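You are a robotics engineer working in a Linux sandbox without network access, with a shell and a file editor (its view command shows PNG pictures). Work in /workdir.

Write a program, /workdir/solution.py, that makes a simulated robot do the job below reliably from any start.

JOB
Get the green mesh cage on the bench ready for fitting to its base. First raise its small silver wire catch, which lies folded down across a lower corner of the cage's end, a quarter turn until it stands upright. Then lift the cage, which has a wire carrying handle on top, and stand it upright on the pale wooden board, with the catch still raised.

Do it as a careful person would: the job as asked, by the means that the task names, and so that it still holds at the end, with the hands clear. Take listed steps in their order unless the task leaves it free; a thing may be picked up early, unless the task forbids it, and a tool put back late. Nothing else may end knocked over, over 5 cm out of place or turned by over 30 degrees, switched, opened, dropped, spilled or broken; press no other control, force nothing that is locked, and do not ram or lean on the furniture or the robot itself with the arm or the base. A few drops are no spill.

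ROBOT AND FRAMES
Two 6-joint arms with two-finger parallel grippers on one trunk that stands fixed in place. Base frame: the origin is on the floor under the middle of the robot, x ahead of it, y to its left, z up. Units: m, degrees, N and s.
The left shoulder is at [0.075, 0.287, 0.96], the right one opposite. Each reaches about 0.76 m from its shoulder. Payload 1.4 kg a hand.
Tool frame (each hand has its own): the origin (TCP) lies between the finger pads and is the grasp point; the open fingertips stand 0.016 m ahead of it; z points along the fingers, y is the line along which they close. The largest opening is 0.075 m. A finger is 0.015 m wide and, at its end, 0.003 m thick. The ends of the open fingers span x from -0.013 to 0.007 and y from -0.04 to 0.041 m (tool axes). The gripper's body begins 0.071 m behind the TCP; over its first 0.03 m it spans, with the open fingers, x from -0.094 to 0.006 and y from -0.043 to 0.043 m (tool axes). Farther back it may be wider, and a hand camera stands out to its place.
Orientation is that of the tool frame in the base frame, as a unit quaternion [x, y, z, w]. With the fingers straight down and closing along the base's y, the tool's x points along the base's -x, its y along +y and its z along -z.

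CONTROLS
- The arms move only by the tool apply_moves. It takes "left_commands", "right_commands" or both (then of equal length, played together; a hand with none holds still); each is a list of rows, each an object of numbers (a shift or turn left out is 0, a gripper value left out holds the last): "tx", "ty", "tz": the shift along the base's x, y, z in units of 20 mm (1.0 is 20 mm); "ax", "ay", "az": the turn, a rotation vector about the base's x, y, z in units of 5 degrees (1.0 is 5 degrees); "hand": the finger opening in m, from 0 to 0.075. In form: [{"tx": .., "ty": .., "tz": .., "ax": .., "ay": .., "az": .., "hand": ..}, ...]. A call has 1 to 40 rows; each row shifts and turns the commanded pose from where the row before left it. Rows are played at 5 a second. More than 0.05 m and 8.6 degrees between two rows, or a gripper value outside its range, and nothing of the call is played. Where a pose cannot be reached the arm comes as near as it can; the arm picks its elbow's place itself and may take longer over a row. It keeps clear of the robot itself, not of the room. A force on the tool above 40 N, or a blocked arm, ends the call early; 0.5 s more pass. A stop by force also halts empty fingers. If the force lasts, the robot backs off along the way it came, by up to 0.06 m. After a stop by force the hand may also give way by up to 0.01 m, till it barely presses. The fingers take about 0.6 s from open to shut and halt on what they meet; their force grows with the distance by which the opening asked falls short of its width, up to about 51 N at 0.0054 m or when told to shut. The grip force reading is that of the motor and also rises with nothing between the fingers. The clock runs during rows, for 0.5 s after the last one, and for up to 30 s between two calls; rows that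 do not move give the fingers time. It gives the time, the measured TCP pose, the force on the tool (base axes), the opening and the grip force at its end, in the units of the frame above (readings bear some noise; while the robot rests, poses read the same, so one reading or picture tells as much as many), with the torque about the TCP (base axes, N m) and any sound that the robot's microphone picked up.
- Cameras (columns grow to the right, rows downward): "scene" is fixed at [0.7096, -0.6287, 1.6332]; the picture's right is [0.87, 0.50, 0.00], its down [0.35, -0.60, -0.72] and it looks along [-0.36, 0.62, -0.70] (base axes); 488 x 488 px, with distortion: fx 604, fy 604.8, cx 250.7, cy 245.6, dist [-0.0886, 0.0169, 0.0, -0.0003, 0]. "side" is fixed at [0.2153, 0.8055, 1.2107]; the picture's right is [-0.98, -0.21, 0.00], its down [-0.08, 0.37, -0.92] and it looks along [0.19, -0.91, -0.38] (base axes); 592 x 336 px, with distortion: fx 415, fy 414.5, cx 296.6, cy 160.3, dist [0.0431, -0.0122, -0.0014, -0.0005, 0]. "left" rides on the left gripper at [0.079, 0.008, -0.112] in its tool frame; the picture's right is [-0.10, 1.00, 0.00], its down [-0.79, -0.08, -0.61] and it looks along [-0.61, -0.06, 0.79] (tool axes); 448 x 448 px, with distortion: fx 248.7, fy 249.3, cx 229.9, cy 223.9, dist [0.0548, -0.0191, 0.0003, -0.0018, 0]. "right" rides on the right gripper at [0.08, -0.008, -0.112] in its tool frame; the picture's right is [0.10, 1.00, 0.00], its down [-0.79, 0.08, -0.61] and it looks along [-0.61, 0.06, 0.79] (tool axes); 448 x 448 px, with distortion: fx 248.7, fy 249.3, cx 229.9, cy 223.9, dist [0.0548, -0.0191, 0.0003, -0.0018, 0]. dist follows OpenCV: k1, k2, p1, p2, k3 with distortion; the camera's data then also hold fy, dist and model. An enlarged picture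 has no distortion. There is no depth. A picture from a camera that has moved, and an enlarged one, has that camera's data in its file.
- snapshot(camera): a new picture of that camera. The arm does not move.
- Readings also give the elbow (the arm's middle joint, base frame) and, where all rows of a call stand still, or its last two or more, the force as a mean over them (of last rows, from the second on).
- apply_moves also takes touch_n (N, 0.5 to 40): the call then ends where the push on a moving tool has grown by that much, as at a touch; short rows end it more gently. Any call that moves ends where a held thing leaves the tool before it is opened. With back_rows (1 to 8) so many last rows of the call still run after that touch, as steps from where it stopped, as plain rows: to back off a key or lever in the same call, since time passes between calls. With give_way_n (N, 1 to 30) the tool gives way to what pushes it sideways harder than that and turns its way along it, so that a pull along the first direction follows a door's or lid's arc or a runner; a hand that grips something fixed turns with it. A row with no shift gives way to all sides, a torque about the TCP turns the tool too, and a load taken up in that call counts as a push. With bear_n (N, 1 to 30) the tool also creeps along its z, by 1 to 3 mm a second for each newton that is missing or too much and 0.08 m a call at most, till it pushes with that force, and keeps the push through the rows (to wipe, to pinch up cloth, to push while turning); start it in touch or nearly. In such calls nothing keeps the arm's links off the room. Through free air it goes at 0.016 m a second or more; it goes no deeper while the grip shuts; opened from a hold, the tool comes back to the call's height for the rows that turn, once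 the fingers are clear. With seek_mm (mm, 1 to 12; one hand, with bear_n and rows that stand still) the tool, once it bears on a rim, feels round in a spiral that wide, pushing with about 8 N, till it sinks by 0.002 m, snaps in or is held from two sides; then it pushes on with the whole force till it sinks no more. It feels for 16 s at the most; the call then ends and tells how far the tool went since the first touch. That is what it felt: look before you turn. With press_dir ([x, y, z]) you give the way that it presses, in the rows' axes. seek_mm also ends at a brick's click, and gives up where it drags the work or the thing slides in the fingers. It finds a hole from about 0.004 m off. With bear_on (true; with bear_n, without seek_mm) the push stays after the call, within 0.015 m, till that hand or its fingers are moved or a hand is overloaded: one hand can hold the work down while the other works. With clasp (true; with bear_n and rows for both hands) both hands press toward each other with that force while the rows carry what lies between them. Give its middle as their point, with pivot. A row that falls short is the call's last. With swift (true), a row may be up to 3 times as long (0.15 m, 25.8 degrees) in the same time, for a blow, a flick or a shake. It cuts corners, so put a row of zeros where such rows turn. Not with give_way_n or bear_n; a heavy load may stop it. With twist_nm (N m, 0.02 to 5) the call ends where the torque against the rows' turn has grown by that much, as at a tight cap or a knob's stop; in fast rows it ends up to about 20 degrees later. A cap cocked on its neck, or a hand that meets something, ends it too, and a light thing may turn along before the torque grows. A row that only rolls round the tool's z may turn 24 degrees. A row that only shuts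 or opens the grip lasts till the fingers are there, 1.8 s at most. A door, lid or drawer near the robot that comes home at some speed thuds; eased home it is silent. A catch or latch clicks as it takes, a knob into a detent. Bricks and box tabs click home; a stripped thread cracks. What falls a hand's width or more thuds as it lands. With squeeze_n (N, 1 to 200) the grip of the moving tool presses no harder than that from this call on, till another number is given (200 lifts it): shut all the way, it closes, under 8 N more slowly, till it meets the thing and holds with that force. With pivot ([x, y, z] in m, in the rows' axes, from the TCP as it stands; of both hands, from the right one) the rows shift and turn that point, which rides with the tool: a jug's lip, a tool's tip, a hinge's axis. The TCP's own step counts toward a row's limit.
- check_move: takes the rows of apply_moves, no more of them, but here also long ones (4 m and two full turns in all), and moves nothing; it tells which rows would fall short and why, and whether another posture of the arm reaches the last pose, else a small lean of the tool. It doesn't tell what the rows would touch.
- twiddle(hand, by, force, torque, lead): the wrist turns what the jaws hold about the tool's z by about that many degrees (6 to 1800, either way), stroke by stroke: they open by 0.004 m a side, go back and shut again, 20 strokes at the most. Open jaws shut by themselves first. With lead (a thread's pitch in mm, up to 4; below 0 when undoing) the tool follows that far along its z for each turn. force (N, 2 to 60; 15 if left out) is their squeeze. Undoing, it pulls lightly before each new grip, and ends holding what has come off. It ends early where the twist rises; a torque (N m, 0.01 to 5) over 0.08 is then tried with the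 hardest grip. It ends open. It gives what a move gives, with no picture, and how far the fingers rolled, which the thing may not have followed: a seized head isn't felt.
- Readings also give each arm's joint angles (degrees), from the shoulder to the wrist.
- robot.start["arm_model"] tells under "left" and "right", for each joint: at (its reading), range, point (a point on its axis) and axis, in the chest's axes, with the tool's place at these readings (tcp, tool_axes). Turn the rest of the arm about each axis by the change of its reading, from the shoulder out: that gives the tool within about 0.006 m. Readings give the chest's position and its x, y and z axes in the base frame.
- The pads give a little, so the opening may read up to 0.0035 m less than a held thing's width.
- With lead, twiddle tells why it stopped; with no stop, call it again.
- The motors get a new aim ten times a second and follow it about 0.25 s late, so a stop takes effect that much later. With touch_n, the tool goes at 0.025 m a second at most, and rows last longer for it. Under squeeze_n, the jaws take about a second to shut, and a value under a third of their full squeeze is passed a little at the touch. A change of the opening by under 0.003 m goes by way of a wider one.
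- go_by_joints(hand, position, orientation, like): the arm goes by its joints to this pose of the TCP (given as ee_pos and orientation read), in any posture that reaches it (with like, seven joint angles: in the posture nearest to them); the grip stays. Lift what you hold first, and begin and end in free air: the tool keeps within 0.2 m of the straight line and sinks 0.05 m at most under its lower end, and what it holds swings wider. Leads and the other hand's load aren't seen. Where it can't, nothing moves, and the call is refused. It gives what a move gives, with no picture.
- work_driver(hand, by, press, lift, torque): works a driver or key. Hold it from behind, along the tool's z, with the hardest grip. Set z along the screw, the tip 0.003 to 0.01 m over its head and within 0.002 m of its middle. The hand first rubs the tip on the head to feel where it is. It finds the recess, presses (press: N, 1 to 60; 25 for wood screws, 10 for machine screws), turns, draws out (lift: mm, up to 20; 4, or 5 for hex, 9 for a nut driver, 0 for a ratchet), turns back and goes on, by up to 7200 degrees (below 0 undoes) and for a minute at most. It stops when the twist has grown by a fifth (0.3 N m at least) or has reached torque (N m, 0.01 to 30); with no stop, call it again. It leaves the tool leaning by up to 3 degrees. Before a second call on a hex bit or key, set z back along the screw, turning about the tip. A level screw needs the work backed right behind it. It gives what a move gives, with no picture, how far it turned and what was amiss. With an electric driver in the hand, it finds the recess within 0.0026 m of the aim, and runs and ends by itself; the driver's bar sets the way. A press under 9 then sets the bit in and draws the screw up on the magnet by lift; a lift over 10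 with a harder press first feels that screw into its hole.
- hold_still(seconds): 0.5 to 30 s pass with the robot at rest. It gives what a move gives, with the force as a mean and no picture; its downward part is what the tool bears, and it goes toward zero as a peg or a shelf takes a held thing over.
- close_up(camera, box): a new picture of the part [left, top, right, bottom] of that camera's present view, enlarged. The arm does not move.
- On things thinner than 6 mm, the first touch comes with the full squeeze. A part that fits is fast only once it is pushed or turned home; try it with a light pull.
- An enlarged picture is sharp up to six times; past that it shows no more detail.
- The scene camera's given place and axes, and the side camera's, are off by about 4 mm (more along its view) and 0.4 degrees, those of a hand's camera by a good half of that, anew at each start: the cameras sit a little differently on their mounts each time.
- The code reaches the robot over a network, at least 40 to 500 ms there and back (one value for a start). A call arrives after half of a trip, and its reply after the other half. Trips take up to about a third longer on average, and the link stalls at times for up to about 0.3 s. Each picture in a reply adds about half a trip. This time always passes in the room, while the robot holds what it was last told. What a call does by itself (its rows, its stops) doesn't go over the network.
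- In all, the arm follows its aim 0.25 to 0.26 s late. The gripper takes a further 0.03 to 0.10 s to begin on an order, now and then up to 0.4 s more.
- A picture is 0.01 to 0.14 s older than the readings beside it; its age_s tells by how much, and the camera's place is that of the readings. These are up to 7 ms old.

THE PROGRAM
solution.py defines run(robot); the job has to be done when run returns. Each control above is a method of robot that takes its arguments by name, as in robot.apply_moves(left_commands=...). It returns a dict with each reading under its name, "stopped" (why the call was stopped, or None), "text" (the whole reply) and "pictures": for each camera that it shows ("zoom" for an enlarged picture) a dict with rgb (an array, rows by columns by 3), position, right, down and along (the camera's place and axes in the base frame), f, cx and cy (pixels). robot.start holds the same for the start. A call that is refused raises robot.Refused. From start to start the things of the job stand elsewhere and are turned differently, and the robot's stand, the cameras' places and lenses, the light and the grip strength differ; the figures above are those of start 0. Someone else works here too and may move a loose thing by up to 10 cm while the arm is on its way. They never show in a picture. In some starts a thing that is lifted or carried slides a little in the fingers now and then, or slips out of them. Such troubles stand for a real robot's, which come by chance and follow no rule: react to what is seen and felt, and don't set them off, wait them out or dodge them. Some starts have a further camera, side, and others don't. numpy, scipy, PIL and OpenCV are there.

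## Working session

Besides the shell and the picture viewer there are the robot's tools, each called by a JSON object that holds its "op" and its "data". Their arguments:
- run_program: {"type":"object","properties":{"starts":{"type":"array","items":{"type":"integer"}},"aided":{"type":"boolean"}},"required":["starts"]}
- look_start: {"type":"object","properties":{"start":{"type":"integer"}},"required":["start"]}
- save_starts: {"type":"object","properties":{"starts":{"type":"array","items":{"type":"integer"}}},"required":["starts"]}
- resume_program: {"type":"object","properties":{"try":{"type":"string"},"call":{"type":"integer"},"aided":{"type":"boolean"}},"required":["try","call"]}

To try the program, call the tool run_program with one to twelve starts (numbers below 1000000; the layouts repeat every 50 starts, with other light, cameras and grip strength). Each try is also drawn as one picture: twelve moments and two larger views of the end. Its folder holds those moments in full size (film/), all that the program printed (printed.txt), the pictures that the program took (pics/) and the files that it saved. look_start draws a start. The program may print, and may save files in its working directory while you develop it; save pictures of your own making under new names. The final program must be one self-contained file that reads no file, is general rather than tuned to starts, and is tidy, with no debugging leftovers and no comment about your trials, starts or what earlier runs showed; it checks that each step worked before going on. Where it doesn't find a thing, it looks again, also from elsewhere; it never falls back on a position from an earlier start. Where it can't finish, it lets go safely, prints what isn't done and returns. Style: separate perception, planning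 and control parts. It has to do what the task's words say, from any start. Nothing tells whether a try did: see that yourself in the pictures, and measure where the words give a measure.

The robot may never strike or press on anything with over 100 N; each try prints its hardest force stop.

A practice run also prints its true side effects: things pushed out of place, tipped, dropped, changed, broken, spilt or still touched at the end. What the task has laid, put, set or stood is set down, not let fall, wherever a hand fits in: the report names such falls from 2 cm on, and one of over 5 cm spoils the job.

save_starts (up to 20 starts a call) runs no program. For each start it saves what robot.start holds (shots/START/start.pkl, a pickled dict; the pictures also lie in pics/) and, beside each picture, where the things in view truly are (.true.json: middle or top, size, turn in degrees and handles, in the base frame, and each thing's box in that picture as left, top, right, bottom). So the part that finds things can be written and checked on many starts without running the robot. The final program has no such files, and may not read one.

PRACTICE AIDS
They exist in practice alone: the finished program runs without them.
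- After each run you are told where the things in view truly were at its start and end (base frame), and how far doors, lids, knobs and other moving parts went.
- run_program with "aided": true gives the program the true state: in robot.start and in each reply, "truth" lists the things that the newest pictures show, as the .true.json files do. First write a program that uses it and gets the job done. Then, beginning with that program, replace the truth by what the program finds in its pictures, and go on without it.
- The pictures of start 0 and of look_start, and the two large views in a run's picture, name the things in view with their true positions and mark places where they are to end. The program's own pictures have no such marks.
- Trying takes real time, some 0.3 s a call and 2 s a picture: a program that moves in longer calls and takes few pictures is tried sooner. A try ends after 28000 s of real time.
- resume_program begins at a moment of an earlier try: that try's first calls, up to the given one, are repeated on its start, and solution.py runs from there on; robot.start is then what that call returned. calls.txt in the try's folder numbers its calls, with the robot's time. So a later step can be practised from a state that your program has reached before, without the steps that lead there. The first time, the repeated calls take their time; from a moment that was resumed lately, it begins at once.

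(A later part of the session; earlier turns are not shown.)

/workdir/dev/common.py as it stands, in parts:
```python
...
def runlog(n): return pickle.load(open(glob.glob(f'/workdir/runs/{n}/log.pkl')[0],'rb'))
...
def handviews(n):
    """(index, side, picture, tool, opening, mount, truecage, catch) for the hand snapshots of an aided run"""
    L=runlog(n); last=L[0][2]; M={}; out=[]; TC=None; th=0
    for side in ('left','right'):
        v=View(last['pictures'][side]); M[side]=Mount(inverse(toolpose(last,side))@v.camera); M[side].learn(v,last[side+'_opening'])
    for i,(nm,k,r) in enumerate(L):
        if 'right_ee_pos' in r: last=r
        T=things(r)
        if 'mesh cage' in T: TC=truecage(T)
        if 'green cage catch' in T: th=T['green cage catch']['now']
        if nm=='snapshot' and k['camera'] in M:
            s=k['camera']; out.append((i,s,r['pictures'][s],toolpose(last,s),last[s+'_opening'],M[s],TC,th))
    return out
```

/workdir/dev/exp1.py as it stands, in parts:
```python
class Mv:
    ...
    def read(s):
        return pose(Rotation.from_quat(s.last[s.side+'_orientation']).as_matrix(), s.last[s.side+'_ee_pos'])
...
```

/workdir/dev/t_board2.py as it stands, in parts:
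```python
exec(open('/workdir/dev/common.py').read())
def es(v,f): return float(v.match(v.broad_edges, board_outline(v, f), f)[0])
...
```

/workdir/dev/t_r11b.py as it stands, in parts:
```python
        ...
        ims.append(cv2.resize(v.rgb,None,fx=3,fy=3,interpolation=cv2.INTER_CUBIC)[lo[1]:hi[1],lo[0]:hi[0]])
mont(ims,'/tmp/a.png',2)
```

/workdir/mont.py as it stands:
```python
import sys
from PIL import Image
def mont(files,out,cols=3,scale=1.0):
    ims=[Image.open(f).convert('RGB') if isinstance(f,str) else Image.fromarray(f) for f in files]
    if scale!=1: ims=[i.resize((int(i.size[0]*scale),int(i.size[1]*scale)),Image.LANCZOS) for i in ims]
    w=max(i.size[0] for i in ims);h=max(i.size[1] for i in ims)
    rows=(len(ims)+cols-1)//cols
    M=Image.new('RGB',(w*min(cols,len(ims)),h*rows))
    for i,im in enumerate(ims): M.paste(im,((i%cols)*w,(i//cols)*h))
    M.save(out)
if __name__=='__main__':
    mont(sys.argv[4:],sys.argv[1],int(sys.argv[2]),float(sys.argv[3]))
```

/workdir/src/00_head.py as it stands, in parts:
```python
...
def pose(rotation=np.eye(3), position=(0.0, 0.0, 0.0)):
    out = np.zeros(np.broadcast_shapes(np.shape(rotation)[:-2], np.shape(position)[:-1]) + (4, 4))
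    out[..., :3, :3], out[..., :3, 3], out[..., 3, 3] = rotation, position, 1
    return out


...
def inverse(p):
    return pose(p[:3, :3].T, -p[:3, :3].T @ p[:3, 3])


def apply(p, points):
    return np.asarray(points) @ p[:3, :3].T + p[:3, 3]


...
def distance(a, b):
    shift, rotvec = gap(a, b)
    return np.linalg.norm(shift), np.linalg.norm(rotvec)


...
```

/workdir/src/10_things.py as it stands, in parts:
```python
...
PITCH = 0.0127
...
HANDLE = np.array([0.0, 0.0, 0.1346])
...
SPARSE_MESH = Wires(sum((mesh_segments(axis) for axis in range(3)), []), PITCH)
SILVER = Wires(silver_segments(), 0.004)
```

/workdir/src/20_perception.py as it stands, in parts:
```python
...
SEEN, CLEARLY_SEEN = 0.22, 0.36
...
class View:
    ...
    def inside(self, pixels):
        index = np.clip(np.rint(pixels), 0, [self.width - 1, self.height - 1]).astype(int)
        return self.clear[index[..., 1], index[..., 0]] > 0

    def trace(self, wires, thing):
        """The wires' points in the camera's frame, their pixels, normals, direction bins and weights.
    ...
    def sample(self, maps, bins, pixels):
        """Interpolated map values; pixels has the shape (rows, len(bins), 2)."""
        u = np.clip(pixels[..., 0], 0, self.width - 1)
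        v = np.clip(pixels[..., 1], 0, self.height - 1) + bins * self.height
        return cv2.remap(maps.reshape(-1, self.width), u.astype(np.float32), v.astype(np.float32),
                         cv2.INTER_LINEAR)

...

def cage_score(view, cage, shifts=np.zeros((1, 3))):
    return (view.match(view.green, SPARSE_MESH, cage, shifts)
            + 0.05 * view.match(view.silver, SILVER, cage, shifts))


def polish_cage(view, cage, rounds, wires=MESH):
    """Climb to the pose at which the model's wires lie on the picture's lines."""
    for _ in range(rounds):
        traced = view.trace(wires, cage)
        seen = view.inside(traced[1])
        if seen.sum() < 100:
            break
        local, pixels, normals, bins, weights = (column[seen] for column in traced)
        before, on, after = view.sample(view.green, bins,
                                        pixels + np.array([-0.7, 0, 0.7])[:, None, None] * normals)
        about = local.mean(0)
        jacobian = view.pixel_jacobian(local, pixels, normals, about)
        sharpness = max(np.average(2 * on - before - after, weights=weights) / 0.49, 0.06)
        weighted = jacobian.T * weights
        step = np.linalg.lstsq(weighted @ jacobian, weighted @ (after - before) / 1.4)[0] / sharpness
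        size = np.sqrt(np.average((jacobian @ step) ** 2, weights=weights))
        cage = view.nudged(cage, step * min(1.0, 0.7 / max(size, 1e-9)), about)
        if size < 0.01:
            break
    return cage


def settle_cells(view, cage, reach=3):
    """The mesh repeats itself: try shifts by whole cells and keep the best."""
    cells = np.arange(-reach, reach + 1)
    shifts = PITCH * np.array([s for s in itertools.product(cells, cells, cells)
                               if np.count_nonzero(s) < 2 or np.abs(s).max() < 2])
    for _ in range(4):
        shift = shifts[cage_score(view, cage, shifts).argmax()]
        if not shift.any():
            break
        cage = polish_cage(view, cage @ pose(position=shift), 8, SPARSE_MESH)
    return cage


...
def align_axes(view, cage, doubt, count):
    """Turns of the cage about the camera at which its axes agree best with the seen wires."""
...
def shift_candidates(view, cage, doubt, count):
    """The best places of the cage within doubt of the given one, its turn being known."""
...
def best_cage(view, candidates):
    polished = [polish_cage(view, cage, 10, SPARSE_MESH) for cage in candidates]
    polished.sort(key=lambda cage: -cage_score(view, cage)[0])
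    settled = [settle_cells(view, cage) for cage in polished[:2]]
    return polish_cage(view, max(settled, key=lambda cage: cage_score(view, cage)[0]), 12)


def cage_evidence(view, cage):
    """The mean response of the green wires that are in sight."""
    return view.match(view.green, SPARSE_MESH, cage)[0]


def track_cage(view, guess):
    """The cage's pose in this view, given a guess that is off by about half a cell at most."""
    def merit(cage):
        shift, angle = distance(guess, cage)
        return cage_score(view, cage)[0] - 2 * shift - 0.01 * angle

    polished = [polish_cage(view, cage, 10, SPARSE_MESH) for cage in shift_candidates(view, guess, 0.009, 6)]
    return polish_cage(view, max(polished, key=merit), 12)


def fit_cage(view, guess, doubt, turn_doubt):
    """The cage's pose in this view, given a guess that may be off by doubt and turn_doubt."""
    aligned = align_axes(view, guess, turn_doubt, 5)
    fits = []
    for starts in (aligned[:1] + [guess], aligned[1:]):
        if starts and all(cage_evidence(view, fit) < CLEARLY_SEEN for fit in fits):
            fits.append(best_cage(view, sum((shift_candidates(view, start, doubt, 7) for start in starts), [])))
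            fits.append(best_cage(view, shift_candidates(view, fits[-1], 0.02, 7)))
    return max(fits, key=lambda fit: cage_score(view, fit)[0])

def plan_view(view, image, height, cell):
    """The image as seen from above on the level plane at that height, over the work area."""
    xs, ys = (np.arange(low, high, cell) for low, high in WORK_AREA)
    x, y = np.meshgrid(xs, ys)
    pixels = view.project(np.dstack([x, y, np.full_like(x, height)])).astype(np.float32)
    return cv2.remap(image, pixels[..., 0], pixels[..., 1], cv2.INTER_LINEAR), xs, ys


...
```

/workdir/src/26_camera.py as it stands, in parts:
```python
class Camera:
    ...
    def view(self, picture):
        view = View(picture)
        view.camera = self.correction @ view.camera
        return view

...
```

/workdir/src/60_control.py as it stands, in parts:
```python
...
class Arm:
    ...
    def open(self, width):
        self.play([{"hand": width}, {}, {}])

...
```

```bash
cd /workdir; grep -v "sight_cage\|sight_board\|read_catch" runs/012_start3/dbg.txt | sed 's/ f-\?0\.[0-9]//; s/fNone//; s/  */ /g' | cut -c1-170 | head -130
```

```text
#9 survey cage(466,-113,800.0 y77.2 t0.0) board(361,181,815.0 y9.3 t0.0) angle 0.0 TRUE [0.461, -0.111] z0.8 y77.0 t0 c-0.0 
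#9 next_stroke None
#13 sight r e0.36 d66 r4.0 tip[ 13.8 73.8 191.7] o0.0238 sl6 TRUE [0.461, -0.111] z0.8 y77.0 t0 c-0.0
#13 poise RAISED Setback('the cage is not where it was') TRUE [0.461, -0.111] z0.8 y77.0 t0 c-0.0
#15 carry RAISED Setback('the cage is not where it was') TRUE [0.461, -0.111] z0.8 y77.0 t0 c-0.0
#23 survey cage(466,-113,800.0 y77.2 t0.0) board(361,181,815.0 y9.3 t0.0) angle 0.0 TRUE [0.461, -0.111] z0.8 y77.0 t0 c-0.0 
#23 next_stroke None
#26 sight r e0.40 d5 r0.3 tip[-14.5 29.2 164.7] o0.0238 sl8 TRUE [0.461, -0.111] z0.8 y77.0 t0 c-0.0
#26 poise right z[-0.23 -0.47 -0.85] x[-0.12 0.88 -0.45]
#28 sight r e0.31 d49 r6.6 tip[ 12.3 47.4 157. ] o0.0238 sl-2 TRUE [0.461, -0.111] z0.8 y77.0 t0 c-0.0
#30 sight r e0.35 d37 r7.1 tip[ -3. 51.8 127.7] o0.0238 sl-2 TRUE [0.461, -0.111] z0.8 y77.0 t0 c-0.0
#32 sight r e0.32 d2 r0.5 tip[ -2.1 47.5 138.1] o0.0238 sl-1 TRUE [0.461, -0.111] z0.8 y77.0 t0 c-0.0
#34 sight r e0.32 d3 r0.2 tip[ -0.6 40.1 146.5] o0.0238 sl-2 TRUE [0.461, -0.111] z0.8 y77.0 t0 c-0.0
#36 sight r e0.35 d1 r0.4 tip[ -2.4 37.7 139. ] o0.0238 sl-2 TRUE [0.461, -0.111] z0.8 y77.0 t0 c-0.0
#38 carry RAISED Setback('the right hand does not get to its grip') TRUE [0.461, -0.111] z0.8 y77.0 t0 c-0.0
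#46 survey cage(466,-113,800.0 y77.2 t0.0) board(361,181,815.0 y9.3 t0.0) angle 0.0 TRUE [0.461, -0.111] z0.8 y77.0 t0 c-0.0 
#46 next_stroke None
#49 sight RAISED Setback("the right hand's camera does not see the cage where it should be") TRUE [0.461, -0.111] z0.8 y77.0 t0 c-0.0
#49 poise RAISED Setback("the right hand's camera does not see the cage where it should be") TRUE [0.461, -0.111] z0.8 y77.0 t0 c-0.0
#51 carry RAISED Setback("the right hand's camera does not see the cage where it should be") TRUE [0.461, -0.111] z0.8 y77.0 t0 c-0.0
#59 survey cage(466,-113,800.0 y77.2 t0.0) board(361,181,815.0 y9.3 t0.0) angle 0.0 TRUE [0.461, -0.111] z0.8 y77.0 t0 c-0.0 
#59 next_stroke None
#62 sight r e0.25 d95 r3.0 tip[ 46.1 107.1 161.5] o0.0238 sl20 TRUE [0.461, -0.111] z0.8 y77.0 t0 c-0.0
#62 poise RAISED Setback('the cage is not where it was') TRUE [0.461, -0.111] z0.8 y77.0 t0 c-0.0
#64 carry RAISED Setback('the cage is not where it was') TRUE [0.461, -0.111] z0.8 y77.0 t0 c-0.0
#72 survey cage(466,-113,800.0 y77.2 t0.0) board(361,181,815.0 y9.3 t0.0) angle 0.0 TRUE [0.461, -0.111] z0.8 y77.0 t0 c-0.0 
#72 next_stroke None
#75 sight r e0.29 d39 r5.4 tip[ -5.4 55.8 171.5] o0.0238 sl-1 TRUE [0.461, -0.111] z0.8 y77.0 t0 c-0.0
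#75 poise right z[-0.23 -0.47 -0.85] x[-0.12 0.88 -0.45]
#77 sight r e0.32 d16 r3.0 tip[-10.5 49.3 156.2] o0.0238 sl-2 TRUE [0.461, -0.111] z0.8 y77.0 t0 c-0.0
#79 sight r e0.32 d4 r0.5 tip[ -7.4 45.3 161.9] o0.0238 sl-2 TRUE [0.461, -0.111] z0.8 y77.0 t0 c-0.0
#81 sight r e0.32 d2 r0.4 tip[ -7. 43.7 159.4] o0.0238 sl-2 TRUE [0.461, -0.111] z0.8 y77.0 t0 c-0.0
#83 sight r e0.32 d0 r0.1 tip[ -7.7 43.1 158.7] o0.0238 sl-2 TRUE [0.461, -0.111] z0.8 y77.0 t0 c-0.0
#85 sight r e0.33 d0 r0.1 tip[ -8.9 40. 155. ] o0.0238 sl-2 TRUE [0.461, -0.111] z0.8 y77.0 t0 c-0.0
#87 sight r e0.32 d2 r0.2 tip[ -7.1 36. 154.1] o0.0238 sl-2 TRUE [0.461, -0.111] z0.8 y77.0 t0 c-0.0
#89 carry RAISED Setback('the right hand does not get to its grip') TRUE [0.461, -0.111] z0.8 y77.0 t0 c-0.0
#97 survey cage(466,-113,800.0 y77.2 t0.0) board(361,181,815.0 y9.3 t0.0) angle 0.0 TRUE [0.461, -0.111] z0.8 y77.0 t0 c-0.0 
#97 next_stroke None
#100 sight RAISED Setback("the right hand's camera does not see the cage where it should be") TRUE [0.461, -0.111] z0.8 y77.0 t0 c-0.0
#100 poise RAISED Setback("the right hand's camera does not see the cage where it should be") TRUE [0.461, -0.111] z0.8 y77.0 t0 c-0.0
#102 carry RAISED Setback("the right hand's camera does not see the cage where it should be") TRUE [0.461, -0.111] z0.8 y77.0 t0 c-0.0
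#110 survey cage(466,-113,800.0 y77.2 t0.0) board(361,181,815.0 y9.3 t0.0) angle 0.0 TRUE [0.461, -0.111] z0.8 y77.0 t0 c-0.0 
#110 next_stroke None
#113 sight r e0.45 d9 r4.0 tip[ 4.1 24. 194.9] o0.0238 sl48 TRUE [0.461, -0.111] z0.8 y77.0 t0 c-0.0
#113 poise right z[ 0. -0.83 -0.56] x[ 0. 0.56 -0.83]
#115 sight r e0.46 d1 r0.2 tip[ 4.8 18.1 171. ] o0.0238 sl47 TRUE [0.461, -0.111] z0.8 y77.0 t0 c-0.0
#117 sight r e0.39 d2 r0.1 tip[ -1.5 6.9 140.6] o0.0238 sl46 TRUE [0.461, -0.111] z0.8 y77.0 t0 c-0.0
#119 sight r e0.36 d1 r0.1 tip[ -1.2 -0.5 133.8] o0.0238 sl46 TRUE [0.461, -0.111] z0.8 y77.0 t0 c-0.0
#121 sight r e0.40 d1 r0.1 tip[ -1.9 -4.4 130. ] o0.0238 sl47 TRUE [0.461, -0.111] z0.8 y77.0 t0 c-0.0
#125 tote goal(465,-115,836.0 y76.7 t0.0) got(457,-120,816.6 y76.6 t2.2) o0.0031 sl47 TRUE [0.457, -0.115] z0.811 y76.0 t2 c-0.0
#127 tote goal(457,-120,836.0 y76.6 t0.0) got(459,-118,839.4 y76.6 t0.5) o0.0031 sl47 TRUE [0.455, -0.117] z0.838 y76.0 t0 c-0.0
#129 tote goal(471,-112,831.0 y103.0 t0.0) got(469,-116,832.8 y103.2 t1.3) o0.0031 sl58 TRUE [0.462, -0.111] z0.83 y103.0 t1 c-0.0
#131 tote goal(486,-104,831.0 y129.4 t0.0) got(488,-109,837.9 y128.7 t2.0) o0.0031 sl61 TRUE [0.479, -0.107] z0.833 y129.0 t2 c-0.0
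#133 tote goal(501,-96,831.0 y155.8 t0.0) got(509,-99,831.6 y155.3 t1.3) o0.0031 sl51 TRUE [0.502, -0.096] z0.83 y155.0 t1 c-0.0
#135 tote goal(516,-88,831.0 y-177.8 t0.0) got(525,-91,831.3 y-178.5 t1.6) o0.0031 sl13 TRUE [0.518, -0.086] z0.828 y-179.0 t2 c-0.0
#139 watch_board (361,181,815.0 y9.2 t0.0)
#141 tote goal(516,-88,813.0 y-177.8 t0.0) got(519,-89,813.3 y-177.9 t0.4) o0.0031 sl16 TRUE [0.514, -0.087] z0.813 y-178.0 t0 c-0.0
#143 tote goal(516,-88,807.0 y-177.8 t0.0) got(514,-89,803.4 y-177.6 t0.3) o0.0031 sl18 TRUE [0.51, -0.087] z0.803 y-178.0 t0 c-0.0
#145 tote goal(514,-89,798.0 y-177.6 t0.0) got(515,-89,799.8 y-177.6 t0.1) o0.0031 sl19 TRUE [0.51, -0.087] z0.8 y-178.0 t0 c-0.0
#147 carry (516,-88,800.0 y-177.8 t0.0) TRUE [0.51, -0.087] z0.8 y-178.0 t0 c-0.0
#156 survey cage(514,-89,799.5 y-177.6 t0.1) board(361,181,815.0 y9.5 t0.0) angle 0.0 TRUE [0.51, -0.087] z0.8 y-178.0 t0 c-0.0 
#156 next_stroke ('left', 0, 40, 61)
#156 next_stroke ('left', 0, 40, 61)
#160 sight l e0.35 d6 r2.3 tip[ 40.8 -178.2 117.7] o0.0204 sl42 TRUE [0.51, -0.087] z0.8 y-178.0 t0 c-0.0
#160 poise left z[ 0. 0.77 -0.64] x[ 0. -0.64 -0.77]
#160 next_stroke ('left', 0, 40, 56)
#162 sight l e0.41 d2 r0.1 tip[ 34.9 -163.9 80.3] o0.0204 sl41 TRUE [0.51, -0.087] z0.8 y-178.0 t0 c-0.0
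#164 sight l e0.41 d1 r0.2 tip[ 39.1 -150.5 29.9] o0.0204 sl41 TRUE [0.51, -0.087] z0.8 y-178.0 t0 c-0.0
#166 sight l e0.40 d1 r0.2 tip[ 44. -137.5 28.4] o0.0204 sl41 TRUE [0.51, -0.087] z0.8 y-178.0 t0 c-0.0
#168 sight l e0.40 d0 r0.1 tip[ 45. -135.2 27.5] o0.0204 sl42 TRUE [0.51, -0.087] z0.8 y-178.0 t0 c-0.0
#170 sight l e0.40 d0 r0.1 tip[ 42.2 -133.4 29.3] o0.0204 sl42 TRUE [0.51, -0.087] z0.8 y-178.0 t0 c-0.0
#172 sight l e0.39 d0 r0.2 tip[ 41.4 -132.7 29.7] o0.0017 sl42 TRUE [0.51, -0.087] z0.8 y-178.0 t0 c0.1
#172 feel_catch 0.0
#174 sight l e0.38 d6 r0.6 tip[ 52.4 -133.9 52.4] o0.0014 sl25 TRUE [0.514, -0.089] z0.8 y-177.0 t0 c55.2
#174 feel_catch 56.7
#176 next_stroke ('left', -90, 33, 92)
#179 sight l e0.40 d6 r0.6 tip[ 54.2 -174. 125.6] o0.0204 sl9 TRUE [0.514, -0.089] z0.8 y-177.0 t0 c55.3
#179 poise left z[ 0.3 0.84 -0.46] x[ 0.46 -0.54 -0.7 ]
#179 next_stroke ('left', -90, 33, 92)
#181 sight l e0.41 d1 r0.2 tip[ 52.7 -159.8 102.3] o0.0204 sl18 TRUE [0.514, -0.089] z0.8 y-177.0 t0 c55.3
#183 sight l e0.39 d2 r0.1 tip[ 52.3 -150.1 53.7] o0.0204 sl24 TRUE [0.514, -0.089] z0.8 y-177.0 t0 c55.3
#185 sight l e0.39 d0 r0.2 tip[ 56.1 -140.1 50.9] o0.0204 sl23 TRUE [0.514, -0.089] z0.8 y-177.0 t0 c55.3
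#187 sight l e0.41 d0 r0.2 tip[ 56.4 -133.2 51.1] o0.0204 sl23 TRUE [0.514, -0.089] z0.8 y-177.0 t0 c55.3
#189 sight l e0.39 d0 r0.1 tip[ 53.4 -132.1 52.2] o0.0204 sl24 TRUE [0.514, -0.089] z0.8 y-177.0 t0 c55.3
#191 sight l e0.38 d0 r0.3 tip[ 52.7 -132.1 50.1] o0.007 sl24 TRUE [0.514, -0.089] z0.8 y-177.0 t0 c51.1
#191 feel_catch 51.2
#193 sight l e0.37 d5 r0.7 tip[ 68. -131.5 55.8] o0.007 sl39 TRUE [0.513, -0.089] z0.8 y-177.0 t0 c90.0
#193 feel_catch 88.0
#204 survey cage(518,-91,799.5 y-176.9 t0.1) board(361,181,815.0 y9.3 t0.0) angle 87.999999999973 TRUE [0.514, -0.089] z0.8 y-177.0 t0 c89.4 
#207 sight l e0.48 d8 r1.4 tip[ 44.8 -9.4 181.1] o0.0241 sl49 TRUE [0.514, -0.089] z0.8 y-177.0 t0 c89.4
#207 poise left z[-0.37 0.67 -0.64] x[-0.33 -0.74 -0.58]
#209 sight l e0.46 d4 r0.2 tip[ 29.7 -4.8 155.5] o0.0241 sl46 TRUE [0.514, -0.089] z0.8 y-177.0 t0 c89.4
#211 sight l e0.43 d1 r0.2 tip[ 4.6 -4.5 144.7] o0.0241 sl41 TRUE [0.514, -0.089] z0.8 y-177.0 t0 c89.4
#213 sight l e0.42 d1 r0.1 tip[ -0.6 -0.7 131.6] o0.0241 sl40 TRUE [0.514, -0.089] z0.8 y-177.0 t0 c89.4
#215 sight l e0.44 d0 r0.1 tip[ -4.2 2.7 129.9] o0.0241 sl39 TRUE [0.514, -0.089] z0.8 y-177.0 t0 c89.4
#219 tote goal(519,-92,836.0 y-176.6 t0.0) got(512,-84,810.7 y-176.1 t2.8) o0.0031 sl34 TRUE [0.513, -0.085] z0.805 y-176.0 t3 c89.4
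#220 tote RAISED Setback('the left arm stopped: stopped in row 6 (left hand): the held thing left the tool; the commanded pose is now the measured one') TRUE [0.527, -0.1
#222 carry RAISED Setback('the left arm stopped: stopped in row 6 (left hand): the held thing left the tool; the commanded pose is now the measured one') TRUE [0.527, -0.
#230 survey cage(531,-103,799.5 y-176.3 t0.1) board(361,181,815.0 y9.5 t0.0) angle 87.999999999973 TRUE [0.527, -0.102] z0.8 y-177.0 t0 c89.4 
#233 sight r e0.39 d38 r4.0 tip[ 36.1 42.2 185.9] o0.0241 sl47 TRUE [0.527, -0.102] z0.8 y-177.0 t0 c89.4
#233 poise right z[-0.69 -0.24 -0.69] x[-0.17 0.97 -0.17]
#235 sight r e0.42 d3 r0.3 tip[ 22.8 28.4 156.1] o0.0241 sl48 TRUE [0.527, -0.102] z0.8 y-177.0 t0 c89.4
#237 sight r e0.45 d12 r0.4 tip[ 8.1 -8.9 139.4] o0.0241 sl51 TRUE [0.527, -0.102] z0.8 y-177.0 t0 c89.4
#239 sight r e0.45 d2 r0.3 tip[ 6.7 -1.6 137.4] o0.0241 sl50 TRUE [0.527, -0.102] z0.8 y-177.0 t0 c89.4
#241 sight r e0.46 d0 r0.1 tip[ 6.2 4.1 145.8] o0.0241 sl50 TRUE [0.527, -0.102] z0.8 y-177.0 t0 c89.4
#243 sight r e0.47 d1 r0.1 tip[ 4.3 3.2 138.3] o0.0241 sl49 TRUE [0.527, -0.102] z0.8 y-177.0 t0 c89.4
#245 sight r e0.50 d1 r0.1 tip[ 1.5 4.2 131.2] o0.0241 sl49 TRUE [0.527, -0.102] z0.8 y-177.0 t0 c89.4
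#247 sight r e0.49 d1 r0.1 tip[ -7.3 1.5 131.6] o0.0241 sl49 TRUE [0.527, -0.102] z0.8 y-177.0 t0 c89.4
#249 sight r e0.49 d1 r0.2 tip[ -8.5 1.5 132.9] o0.0241 sl49 TRUE [0.527, -0.102] z0.8 y-177.0 t0 c89.4
#251 sight r e0.49 d0 r0.1 tip[ -6.9 1.7 130.3] o0.0241 sl49 TRUE [0.527, -0.102] z0.8 y-177.0 t0 c89.4
#257 tote goal(531,-103,836.0 y-176.3 t0.0) got(517,-112,813.1 y-176.6 t3.4) o0.0042 sl49 TRUE [0.519, -0.105] z0.798 y179.0 t15 c89.4
#260 tote goal(517,-112,836.0 y-176.6 t0.0) got(517,-110,839.3 y-176.4 t0.3) o0.0039 sl49 TRUE [0.513, -0.108] z0.819 y-180.0 t26 c89.4
#263 tote goal(478,-39,831.0 y-175.1 t0.0) got(479,-38,836.8 y-174.5 t1.1) o0.0036 sl56 TRUE [0.472, -0.035] z0.814 y-178.0 t27 c89.4
#266 tote goal(439,34,831.0 y-173.5 t0.0) got(439,36,833.9 y-173.7 t0.5) o0.0036 sl48 TRUE [0.434, 0.041] z0.808 y-177.0 t27 c89.4
#269 tote goal(400,108,831.0 y-172.0 t0.0) got(407,105,835.9 y-172.1 t1.4) o0.0034 sl31 TRUE [0.398, 0.112] z0.81 y-174.0 t33 c89.4
#272 tote goal(361,181,831.0 y-170.5 t0.0) got(365,182,837.0 y-171.2 t0.7) o0.0034 sl5 TRUE [0.359, 0.189] z0.81 y-173.0 t36 c89.5
#276 watch_board (361,181,815.0 y9.2 t0.0)
#279 tote goal(361,181,828.0 y-170.8 t0.0) got(366,185,835.9 y-171.2 t1.6) o0.0034 sl6 TRUE [0.357, 0.191] z0.81 y-173.0 t38 c89.5
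#282 tote goal(361,181,822.0 y-170.8 t0.0) got(365,188,834.5 y-170.7 t1.9) o0.0034 sl7 TRUE [0.356, 0.192] z0.81 y-173.0 t39 c89.5
#285 tote goal(361,181,822.0 y-170.8 t0.0) got(365,189,833.2 y-170.6 t2.1) o0.0034 sl8 TRUE [0.355, 0.194] z0.81 y-173.0 t40 c89.5
#288 tote goal(361,181,822.0 y-170.8 t0.0) got(363,191,832.7 y-170.7 t1.9) o0.0034 sl7 TRUE [0.354, 0.195] z0.809 y-173.0 t41 c89.6
#291 tote goal(361,181,822.0 y-170.8 t0.0) got(364,193,830.0 y-170.8 t2.3) o0.0034 sl7 TRUE [0.354, 0.196] z0.809 y-174.0 t43 c89.6
#294 tote goal(364,193,813.0 y-170.8 t0.0) got(360,184,787.9 y-171.8 t2.9) o0.0042 sl2 TRUE [0.362, 0.197] z0.792 y-169.0 t69 c89.6
#296 carry (361,181,815.0 y-170.5 t0.0) TRUE [0.352, 0.198] z0.802 y-171.0 t85 c89.6
#320 survey RAISED Setback('the cage was not found') TRUE [0.399, 0.169] z0.792 y-171.0 t82 c89.7
#344 survey RAISED Setback('the cage was not found') TRUE [0.399, 0.169] z0.792 y-171.0 t82 c89.7
#368 survey RAISED Setback('the cage was not found') TRUE [0.399, 0.169] z0.792 y-171.0 t82 c89.7
#392 survey RAISED Setback('the cage was not found') TRUE [0.399, 0.169] z0.792 y-171.0 t82 c89.7
#416 survey RAISED Setback('the cage was not found') TRUE [0.399, 0.169] z0.792 y-171.0 t82 c89.7
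#440 survey RAISED Setback('the cage was not found') TRUE [0.399, 0.169] z0.792 y-171.0 t82 c89.7
```

View /workdir/runs/012_start3/film.png

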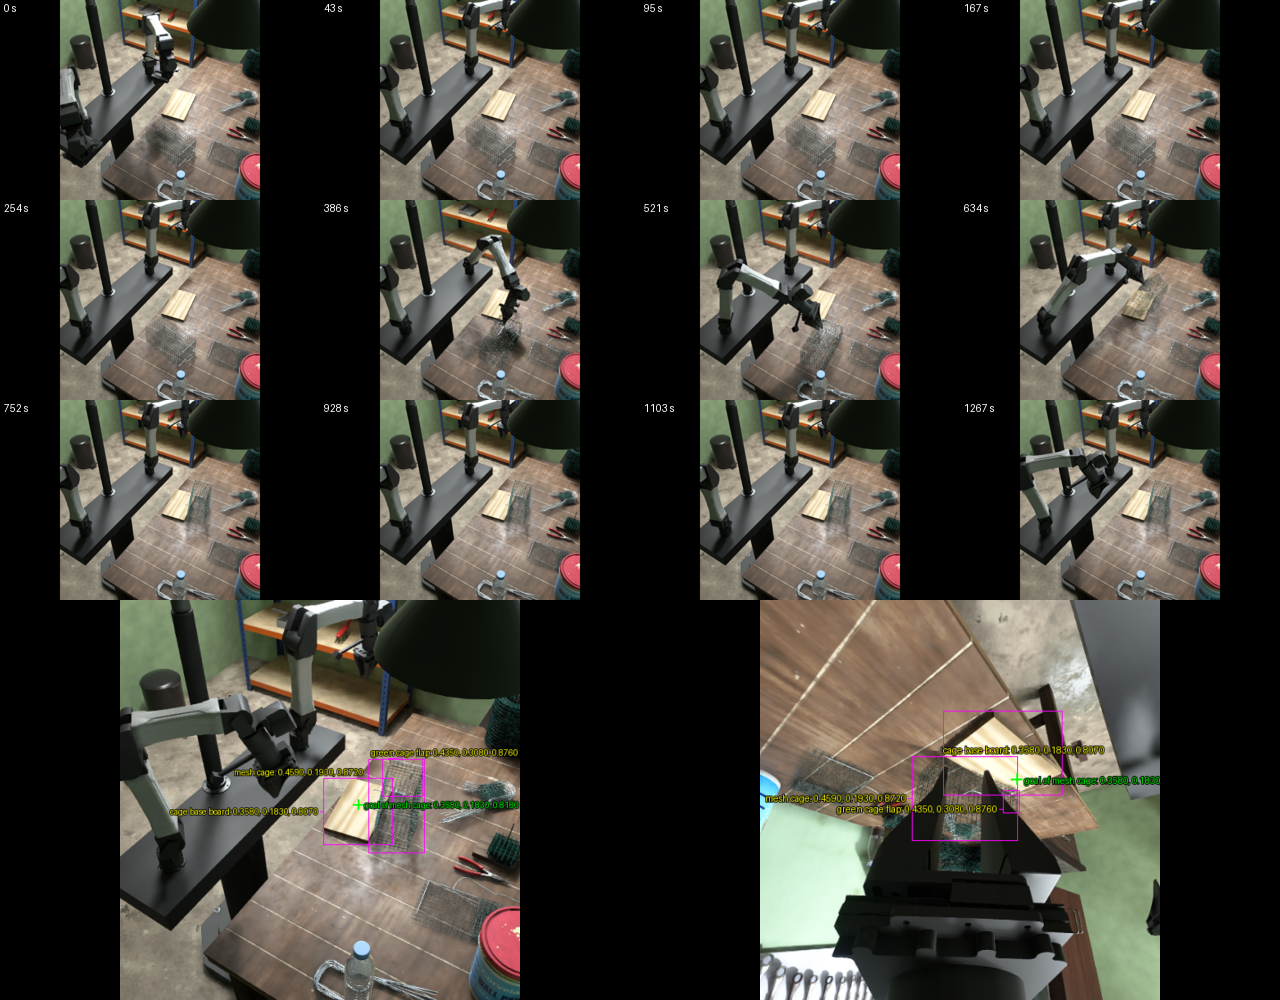

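```bash
cd /workdir && for s in 6 0 4; do grep -B3 -m2 RAISED runs/012_start$s/dbg.txt | sed 's/  */ /g' | cut -c1-150; echo; done; cat > dev/v.py <<'E'
exec(open('/workdir/dev/common.py').read())
ims=[]
for a in sys.argv[1:]:
    r,idx=a.split(':'); L=runlog(r.replace('_','_start'))
    for i in idx.split(','):
        i=int(i)
        while not L[i][2].get('pictures'): i-=1
        im=list(L[i][2]['pictures'].values())[0]['rgb'].copy(); cv2.putText(im,f'{r}:{i}',(3,14),0,0.5,(255,255,0),1); ims.append(im)
mont(ims,'/tmp/a.png',4 if len(ims)>6 or len(ims)==4 else 3)
E
python dev/v.py 012_3:13,26,49,62,113,233,251,257
```

```text
#57 read_catch [(90.0, 0.5, 0.27), (90.0, 0.38, 0.28)] -> 88.50000000000679
#57 survey cage(485,7,800.0 y-68.2 t0.0) board(440,247,815.0 y8.2 t0.0) angle 88.50000000000679 TRUE [0.483, 0.007] z0.8 y-68.0 t0 c90.0 fNone
#61 sight l e0.47 d57 r10.4 tip[-76. -32.8 177.5] o0.0237 sl20 TRUE [0.518, -0.037] z0.8 y-79.0 t0 c90.0 f-0.0
#61 poise RAISED Setback('the cage is not where it was') TRUE [0.518, -0.037] z0.8 y-79.0 t0 c90.0 f-0.0
#63 carry RAISED Setback('the cage is not where it was') TRUE [0.518, -0.037] z0.8 y-79.0 t0 c90.0 f-0.0

#33 poise right z[ 0.34 0.77 -0.55] x[ 0.4 -0.64 -0.65]
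#33 read_catch [(55.0, 0.36, 0.21)] -> 58.22222222222457
#33 next_stroke ('right', -90, 40, 92)
#35 sight RAISED Setback("the right hand's camera does not see the cage where it should be") TRUE [0.553, -0.178] z0.8 y-96.0 t0 c56.5 f-0.0
--
#137 sight_cage scene e0.46 d0 r0.5
#139 sight_cage scene e0.45 d12 r1.8
#139 tote goal(532,172,836.0 y15.5 t0.0) got(524,173,816.9 y15.5 t3.0) o0.0029 sl15 TRUE [0.538, 0.179] z0.811 y15.0 t3 c90.0 f0.5
#140 tote RAISED Setback('the cage has left the fingers') TRUE [0.531, 0.178] z0.815 y16.0 t0 c90.0 f-0.0

#59 read_catch [(90.0, 0.57, 0.25)] -> 88.49999999999972
#59 survey cage(387,-187,798.9 y176.3 t0.6) board(430,93,815.0 y178.3 t0.0) angle 88.49999999999972 TRUE [0.385, -0.181] z0.8 y176.0 t0 c90.0 fNone
#63 sight r e0.35 d66 r3.1 tip[ 29. 63.6 187.8] o0.0244 sl36 TRUE [0.385, -0.181] z0.8 y176.0 t0 c90.0 f0.0
#63 poise RAISED Setback('the cage is not where it was') TRUE [0.385, -0.181] z0.8 y176.0 t0 c90.0 f0.0
#65 carry RAISED Setback('the cage is not where it was') TRUE [0.385, -0.181] z0.8 y176.0 t0 c90.0 f0.0
```

View /tmp/a.png

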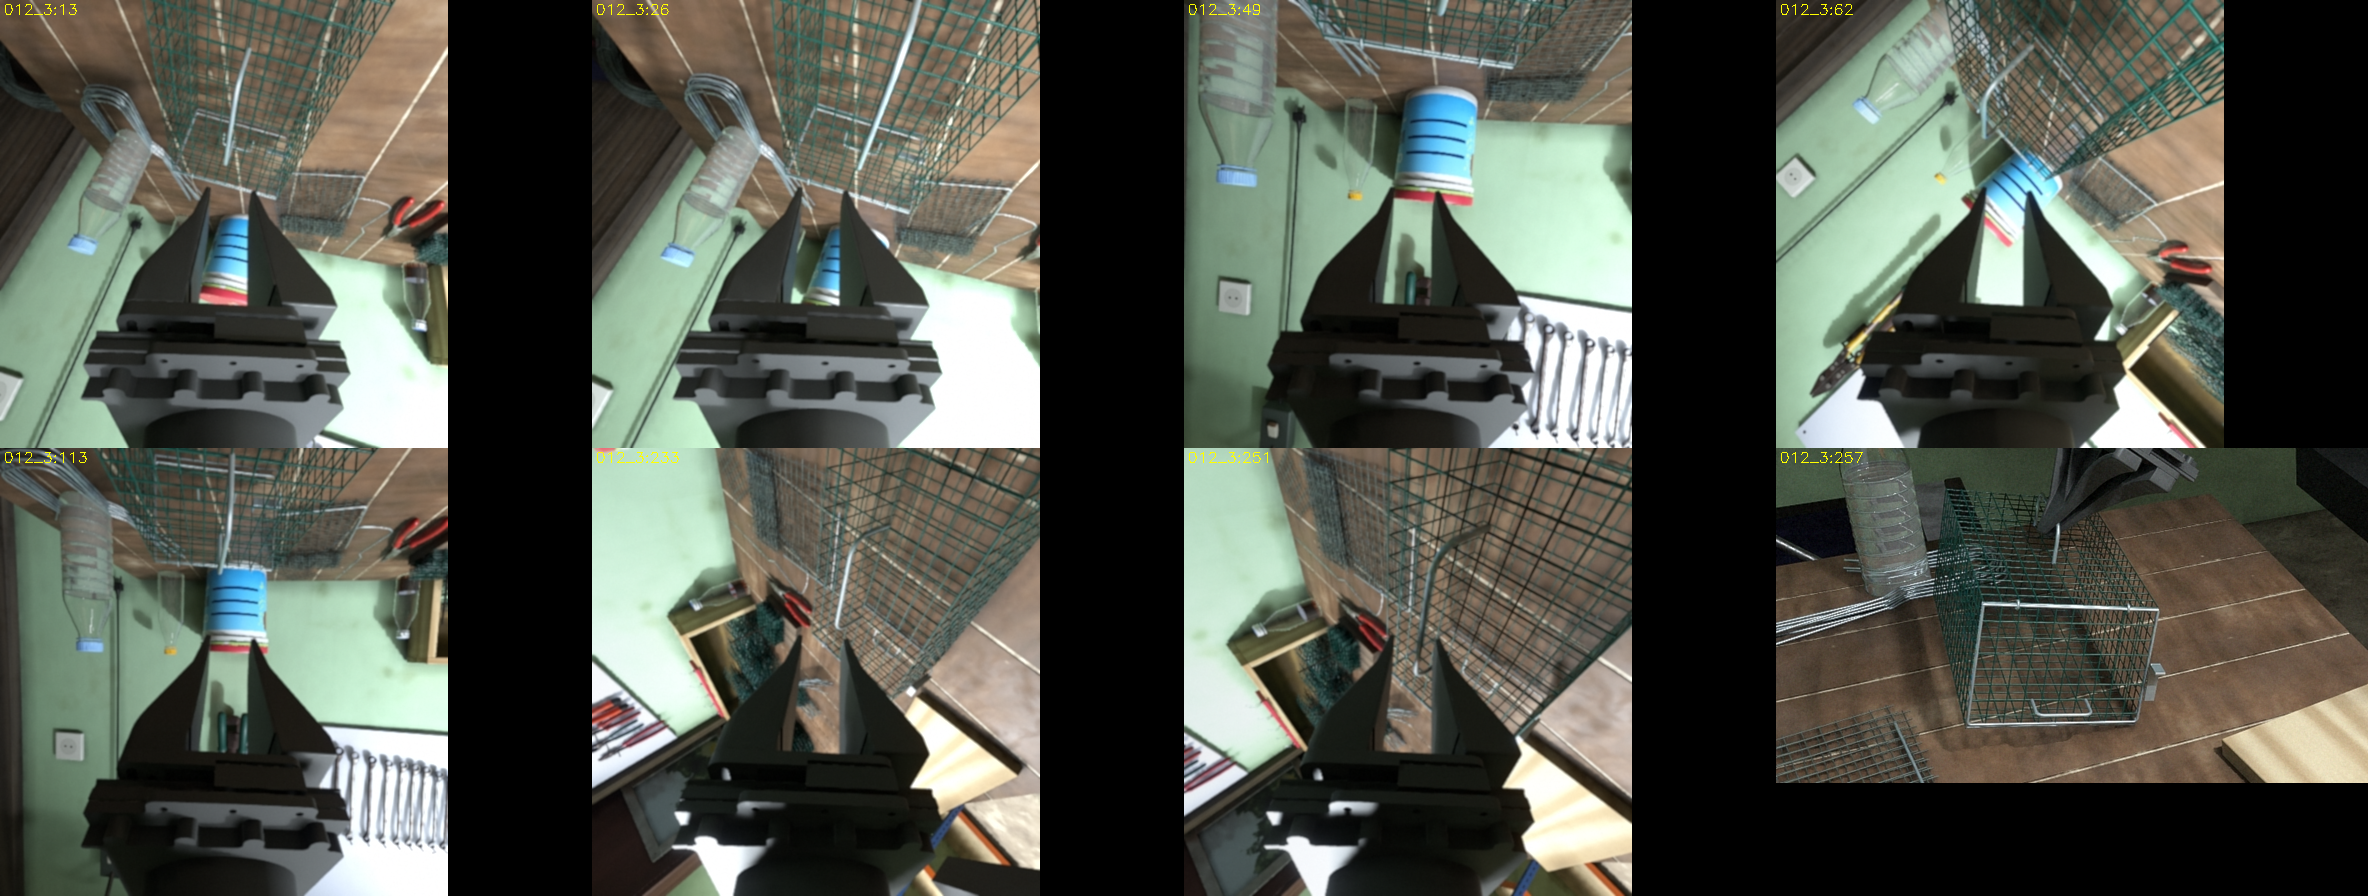

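```bash
cd /workdir && tail -qn1 runs/012_*/dbg.txt; cat > dev/sub.py <<'E'
import os; os.chdir('/workdir')
def sub(f,a,b):
    s=open(f).read(); assert s.count(a)==1,(f,a,s.count(a)); open(f,'w').write(s.replace(a,b))
def subdef(f,start,end,new):
    s=open(f).read(); i=s.index(start); j=s.index(end,i+1) if end else len(s); open(f,'w').write(s[:i]+new+s[j:])
E
python - <<'E'
exec(open('/workdir/dev/sub.py').read())
f='src/20_perception.py'
subdef(f,'def cage_score','def polish_cage','''def cage_score(view, cage):
    """How much of the picture's lines the cage explains in all, less a charge for each wire."""
    score = 0
    for maps, wires, share in ((view.green, SPARSE_MESH, 1), (view.silver, SILVER, 0.4)):
        _, pixels, _, bins, weights = view.trace(wires, cage)
        score += share * (view.sample(maps, bins, pixels[None])[0] - 0.08 * view.inside(pixels)) @ weights
    return score


def cage_merit(view, cage, guess, doubt, turn_doubt):
    """The score, lessened for straying from the guess."""
    shift, angle = distance(guess, cage)
    return max(cage_score(view, cage), 0) * np.exp(-0.07 * (shift / doubt + angle / turn_doubt))


''')
sub(f,'''        shift = shifts[cage_score(view, cage, shifts).argmax()]
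''','''        shift = max(shifts, key=lambda by: cage_score(view, cage @ pose(position=by)))
''')
sub(f,'-cage_score(view, cage)[0])','-cage_score(view, cage))')
sub(f,'cage_score(view, cage)[0]), 12)','cage_score(view, cage)), 12)')
subdef(f,'def track_cage','def plan_view','''def track_cage(view, guess):
    """The cage's pose in this view, given a guess that is off by about half a cell at most."""
    polished = [polish_cage(view, cage, 10, SPARSE_MESH) for cage in shift_candidates(view, guess, 0.009, 6)]
    return polish_cage(view, max(polished, key=lambda cage: cage_merit(view, cage, guess, 0.009, 2)), 12)


def fit_cage(view, guess, doubt, turn_doubt):
    """The cage's pose in this view, given a guess that may be off by doubt and turn_doubt."""
    aligned = align_axes(view, guess, turn_doubt, 5)
    fits = [track_cage(view, guess)]
    for starts in (aligned[:1] + [guess], aligned[1:]):
        if starts and all(cage_evidence(view, fit) < CLEARLY_SEEN for fit in fits[1:]):
            fits.append(best_cage(view, sum((shift_candidates(view, start, doubt, 7) for start in starts), [])))
            fits.append(best_cage(view, shift_candidates(view, fits[-1], 0.02, 7)))
    return max(fits, key=lambda fit: cage_merit(view, fit, guess, 2 * doubt, 2 * turn_doubt))


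''')
E
cat > dev/t_fit.py <<'E'
exec(open('/workdir/dev/common.py').read())
for a in sys.argv[1:]:
    r,idx=a.split(':'); idx=[int(i) for i in idx.split(',')]
    for i,s,p,tool,op,M,TC,th in handviews(r.replace('_','_start')):
        if i in idx:
            v=M.view(p,tool,op); t0=time.time()
            c=fit_cage(v,TC,0.03,7); dt=time.time()-t0
            sh=PITCH*np.array([(1,0,0),(-1,0,0),(0,1,0),(0,-1,0),(0,2,0),(0,-2,0),(0,0,1),(0,0,-1)])
            print(r,i,'e%.2f'%cage_evidence(v,c),np.round(apply(inverse(TC)@c,HANDLE)*1e3-HANDLE*1e3),'r%.1f'%distance(c,TC)[1],np.round([cage_score(v,c@pose(position=d))/cage_score(v,c) for d in sh],2),'%.1fs'%dt)
E
python dev/t_fit.py 012_3:13,26,28,30,36,49,62,75,87,100,113,121,207,215,233,235,237,251 012_4:63
```

```text
cpu 148.115067274
cpu 93.623762283
cpu 88.297928327
cpu 736.045162576
cpu 123.046216189
cpu 108.516169276
012_3 13 e0.47 [-10.  -5.   2.] r4.0 [0.62 0.64 0.76 0.84 0.73 0.82 0.15 0.04] 2.0s
012_3 26 e0.52 [-5. -5.  1.] r4.0 [0.56 0.56 0.76 0.78 0.78 0.79 0.22 0.11] 1.9s
012_3 28 e0.52 [-18.  10. -19.] r10.1 [0.57 0.56 0.74 0.75 0.67 0.71 0.15 0.21] 2.4s
012_3 30 e0.50 [  1. -11.   6.] r3.8 [0.51 0.48 0.74 0.82 0.71 0.78 0.19 0.21] 2.3s
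012_3 36 e0.53 [-2. -9.  4.] r4.0 [0.58 0.51 0.7  0.76 0.73 0.78 0.21 0.2 ] 2.3s
012_3 49 e0.53 [-0. -3. -4.] r4.3 [0.77 0.8  0.23 0.52 0.02 0.35 0.17 0.1 ] 2.2s
012_3 62 e0.46 [-2. -8. 11.] r3.0 [0.66 0.68 0.64 0.71 0.69 0.75 0.12 0.07] 2.4s
012_3 75 e0.53 [-7.  1. -6.] r6.4 [0.63 0.58 0.7  0.72 0.48 0.7  0.17 0.27] 2.1s
012_3 87 e0.54 [-3. -7.  3.] r4.1 [0.56 0.57 0.66 0.69 0.5  0.66 0.24 0.26] 2.2s
012_3 100 e0.61 [-0. -5.  4.] r3.2 [0.86 0.82 0.23 0.37 0.05 0.26 0.27 0.29] 2.4s
012_3 113 e0.45 [-8. -6. -6.] r3.9 [0.54 0.56 0.56 0.63 0.57 0.61 0.29 0.25] 2.3s
012_3 121 e0.40 [-4. -7. -6.] r3.8 [0.27 0.34 0.73 0.68 0.69 0.69 0.39 0.26] 2.5s
012_3 207 e0.48 [ 4.  9. 12.] r2.7 [0.69 0.68 0.74 0.79 0.79 0.66 0.14 0.15] 2.0s
012_3 215 e0.44 [ 3.  5. 11.] r2.5 [0.49 0.49 0.88 0.9  0.86 0.87 0.22 0.13] 2.5s
012_3 233 e0.47 [ -4.   8. -12.] r3.6 [ 0.7   0.64  0.84  0.89  0.85  0.88  0.05 -0.07] 1.9s
012_3 235 e0.47 [ -4.   7. -10.] r3.6 [ 0.67  0.61  0.87  0.91  0.86  0.91 -0.02 -0.09] 2.2s
012_3 237 e0.50 [-4.  6. -7.] r3.4 [ 0.72  0.66  0.84  0.91  0.86  0.92 -0.01 -0.13] 2.4s
012_3 251 e0.54 [-5.  6. -8.] r3.5 [ 0.7   0.71  0.85  0.93  0.84  0.91 -0.01 -0.  ] 2.2s
012_4 63 e0.45 [ -1.   5. -11.] r3.4 [ 0.68  0.66  0.8   0.91  0.76  0.85  0.05 -0.06] 2.4s
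```

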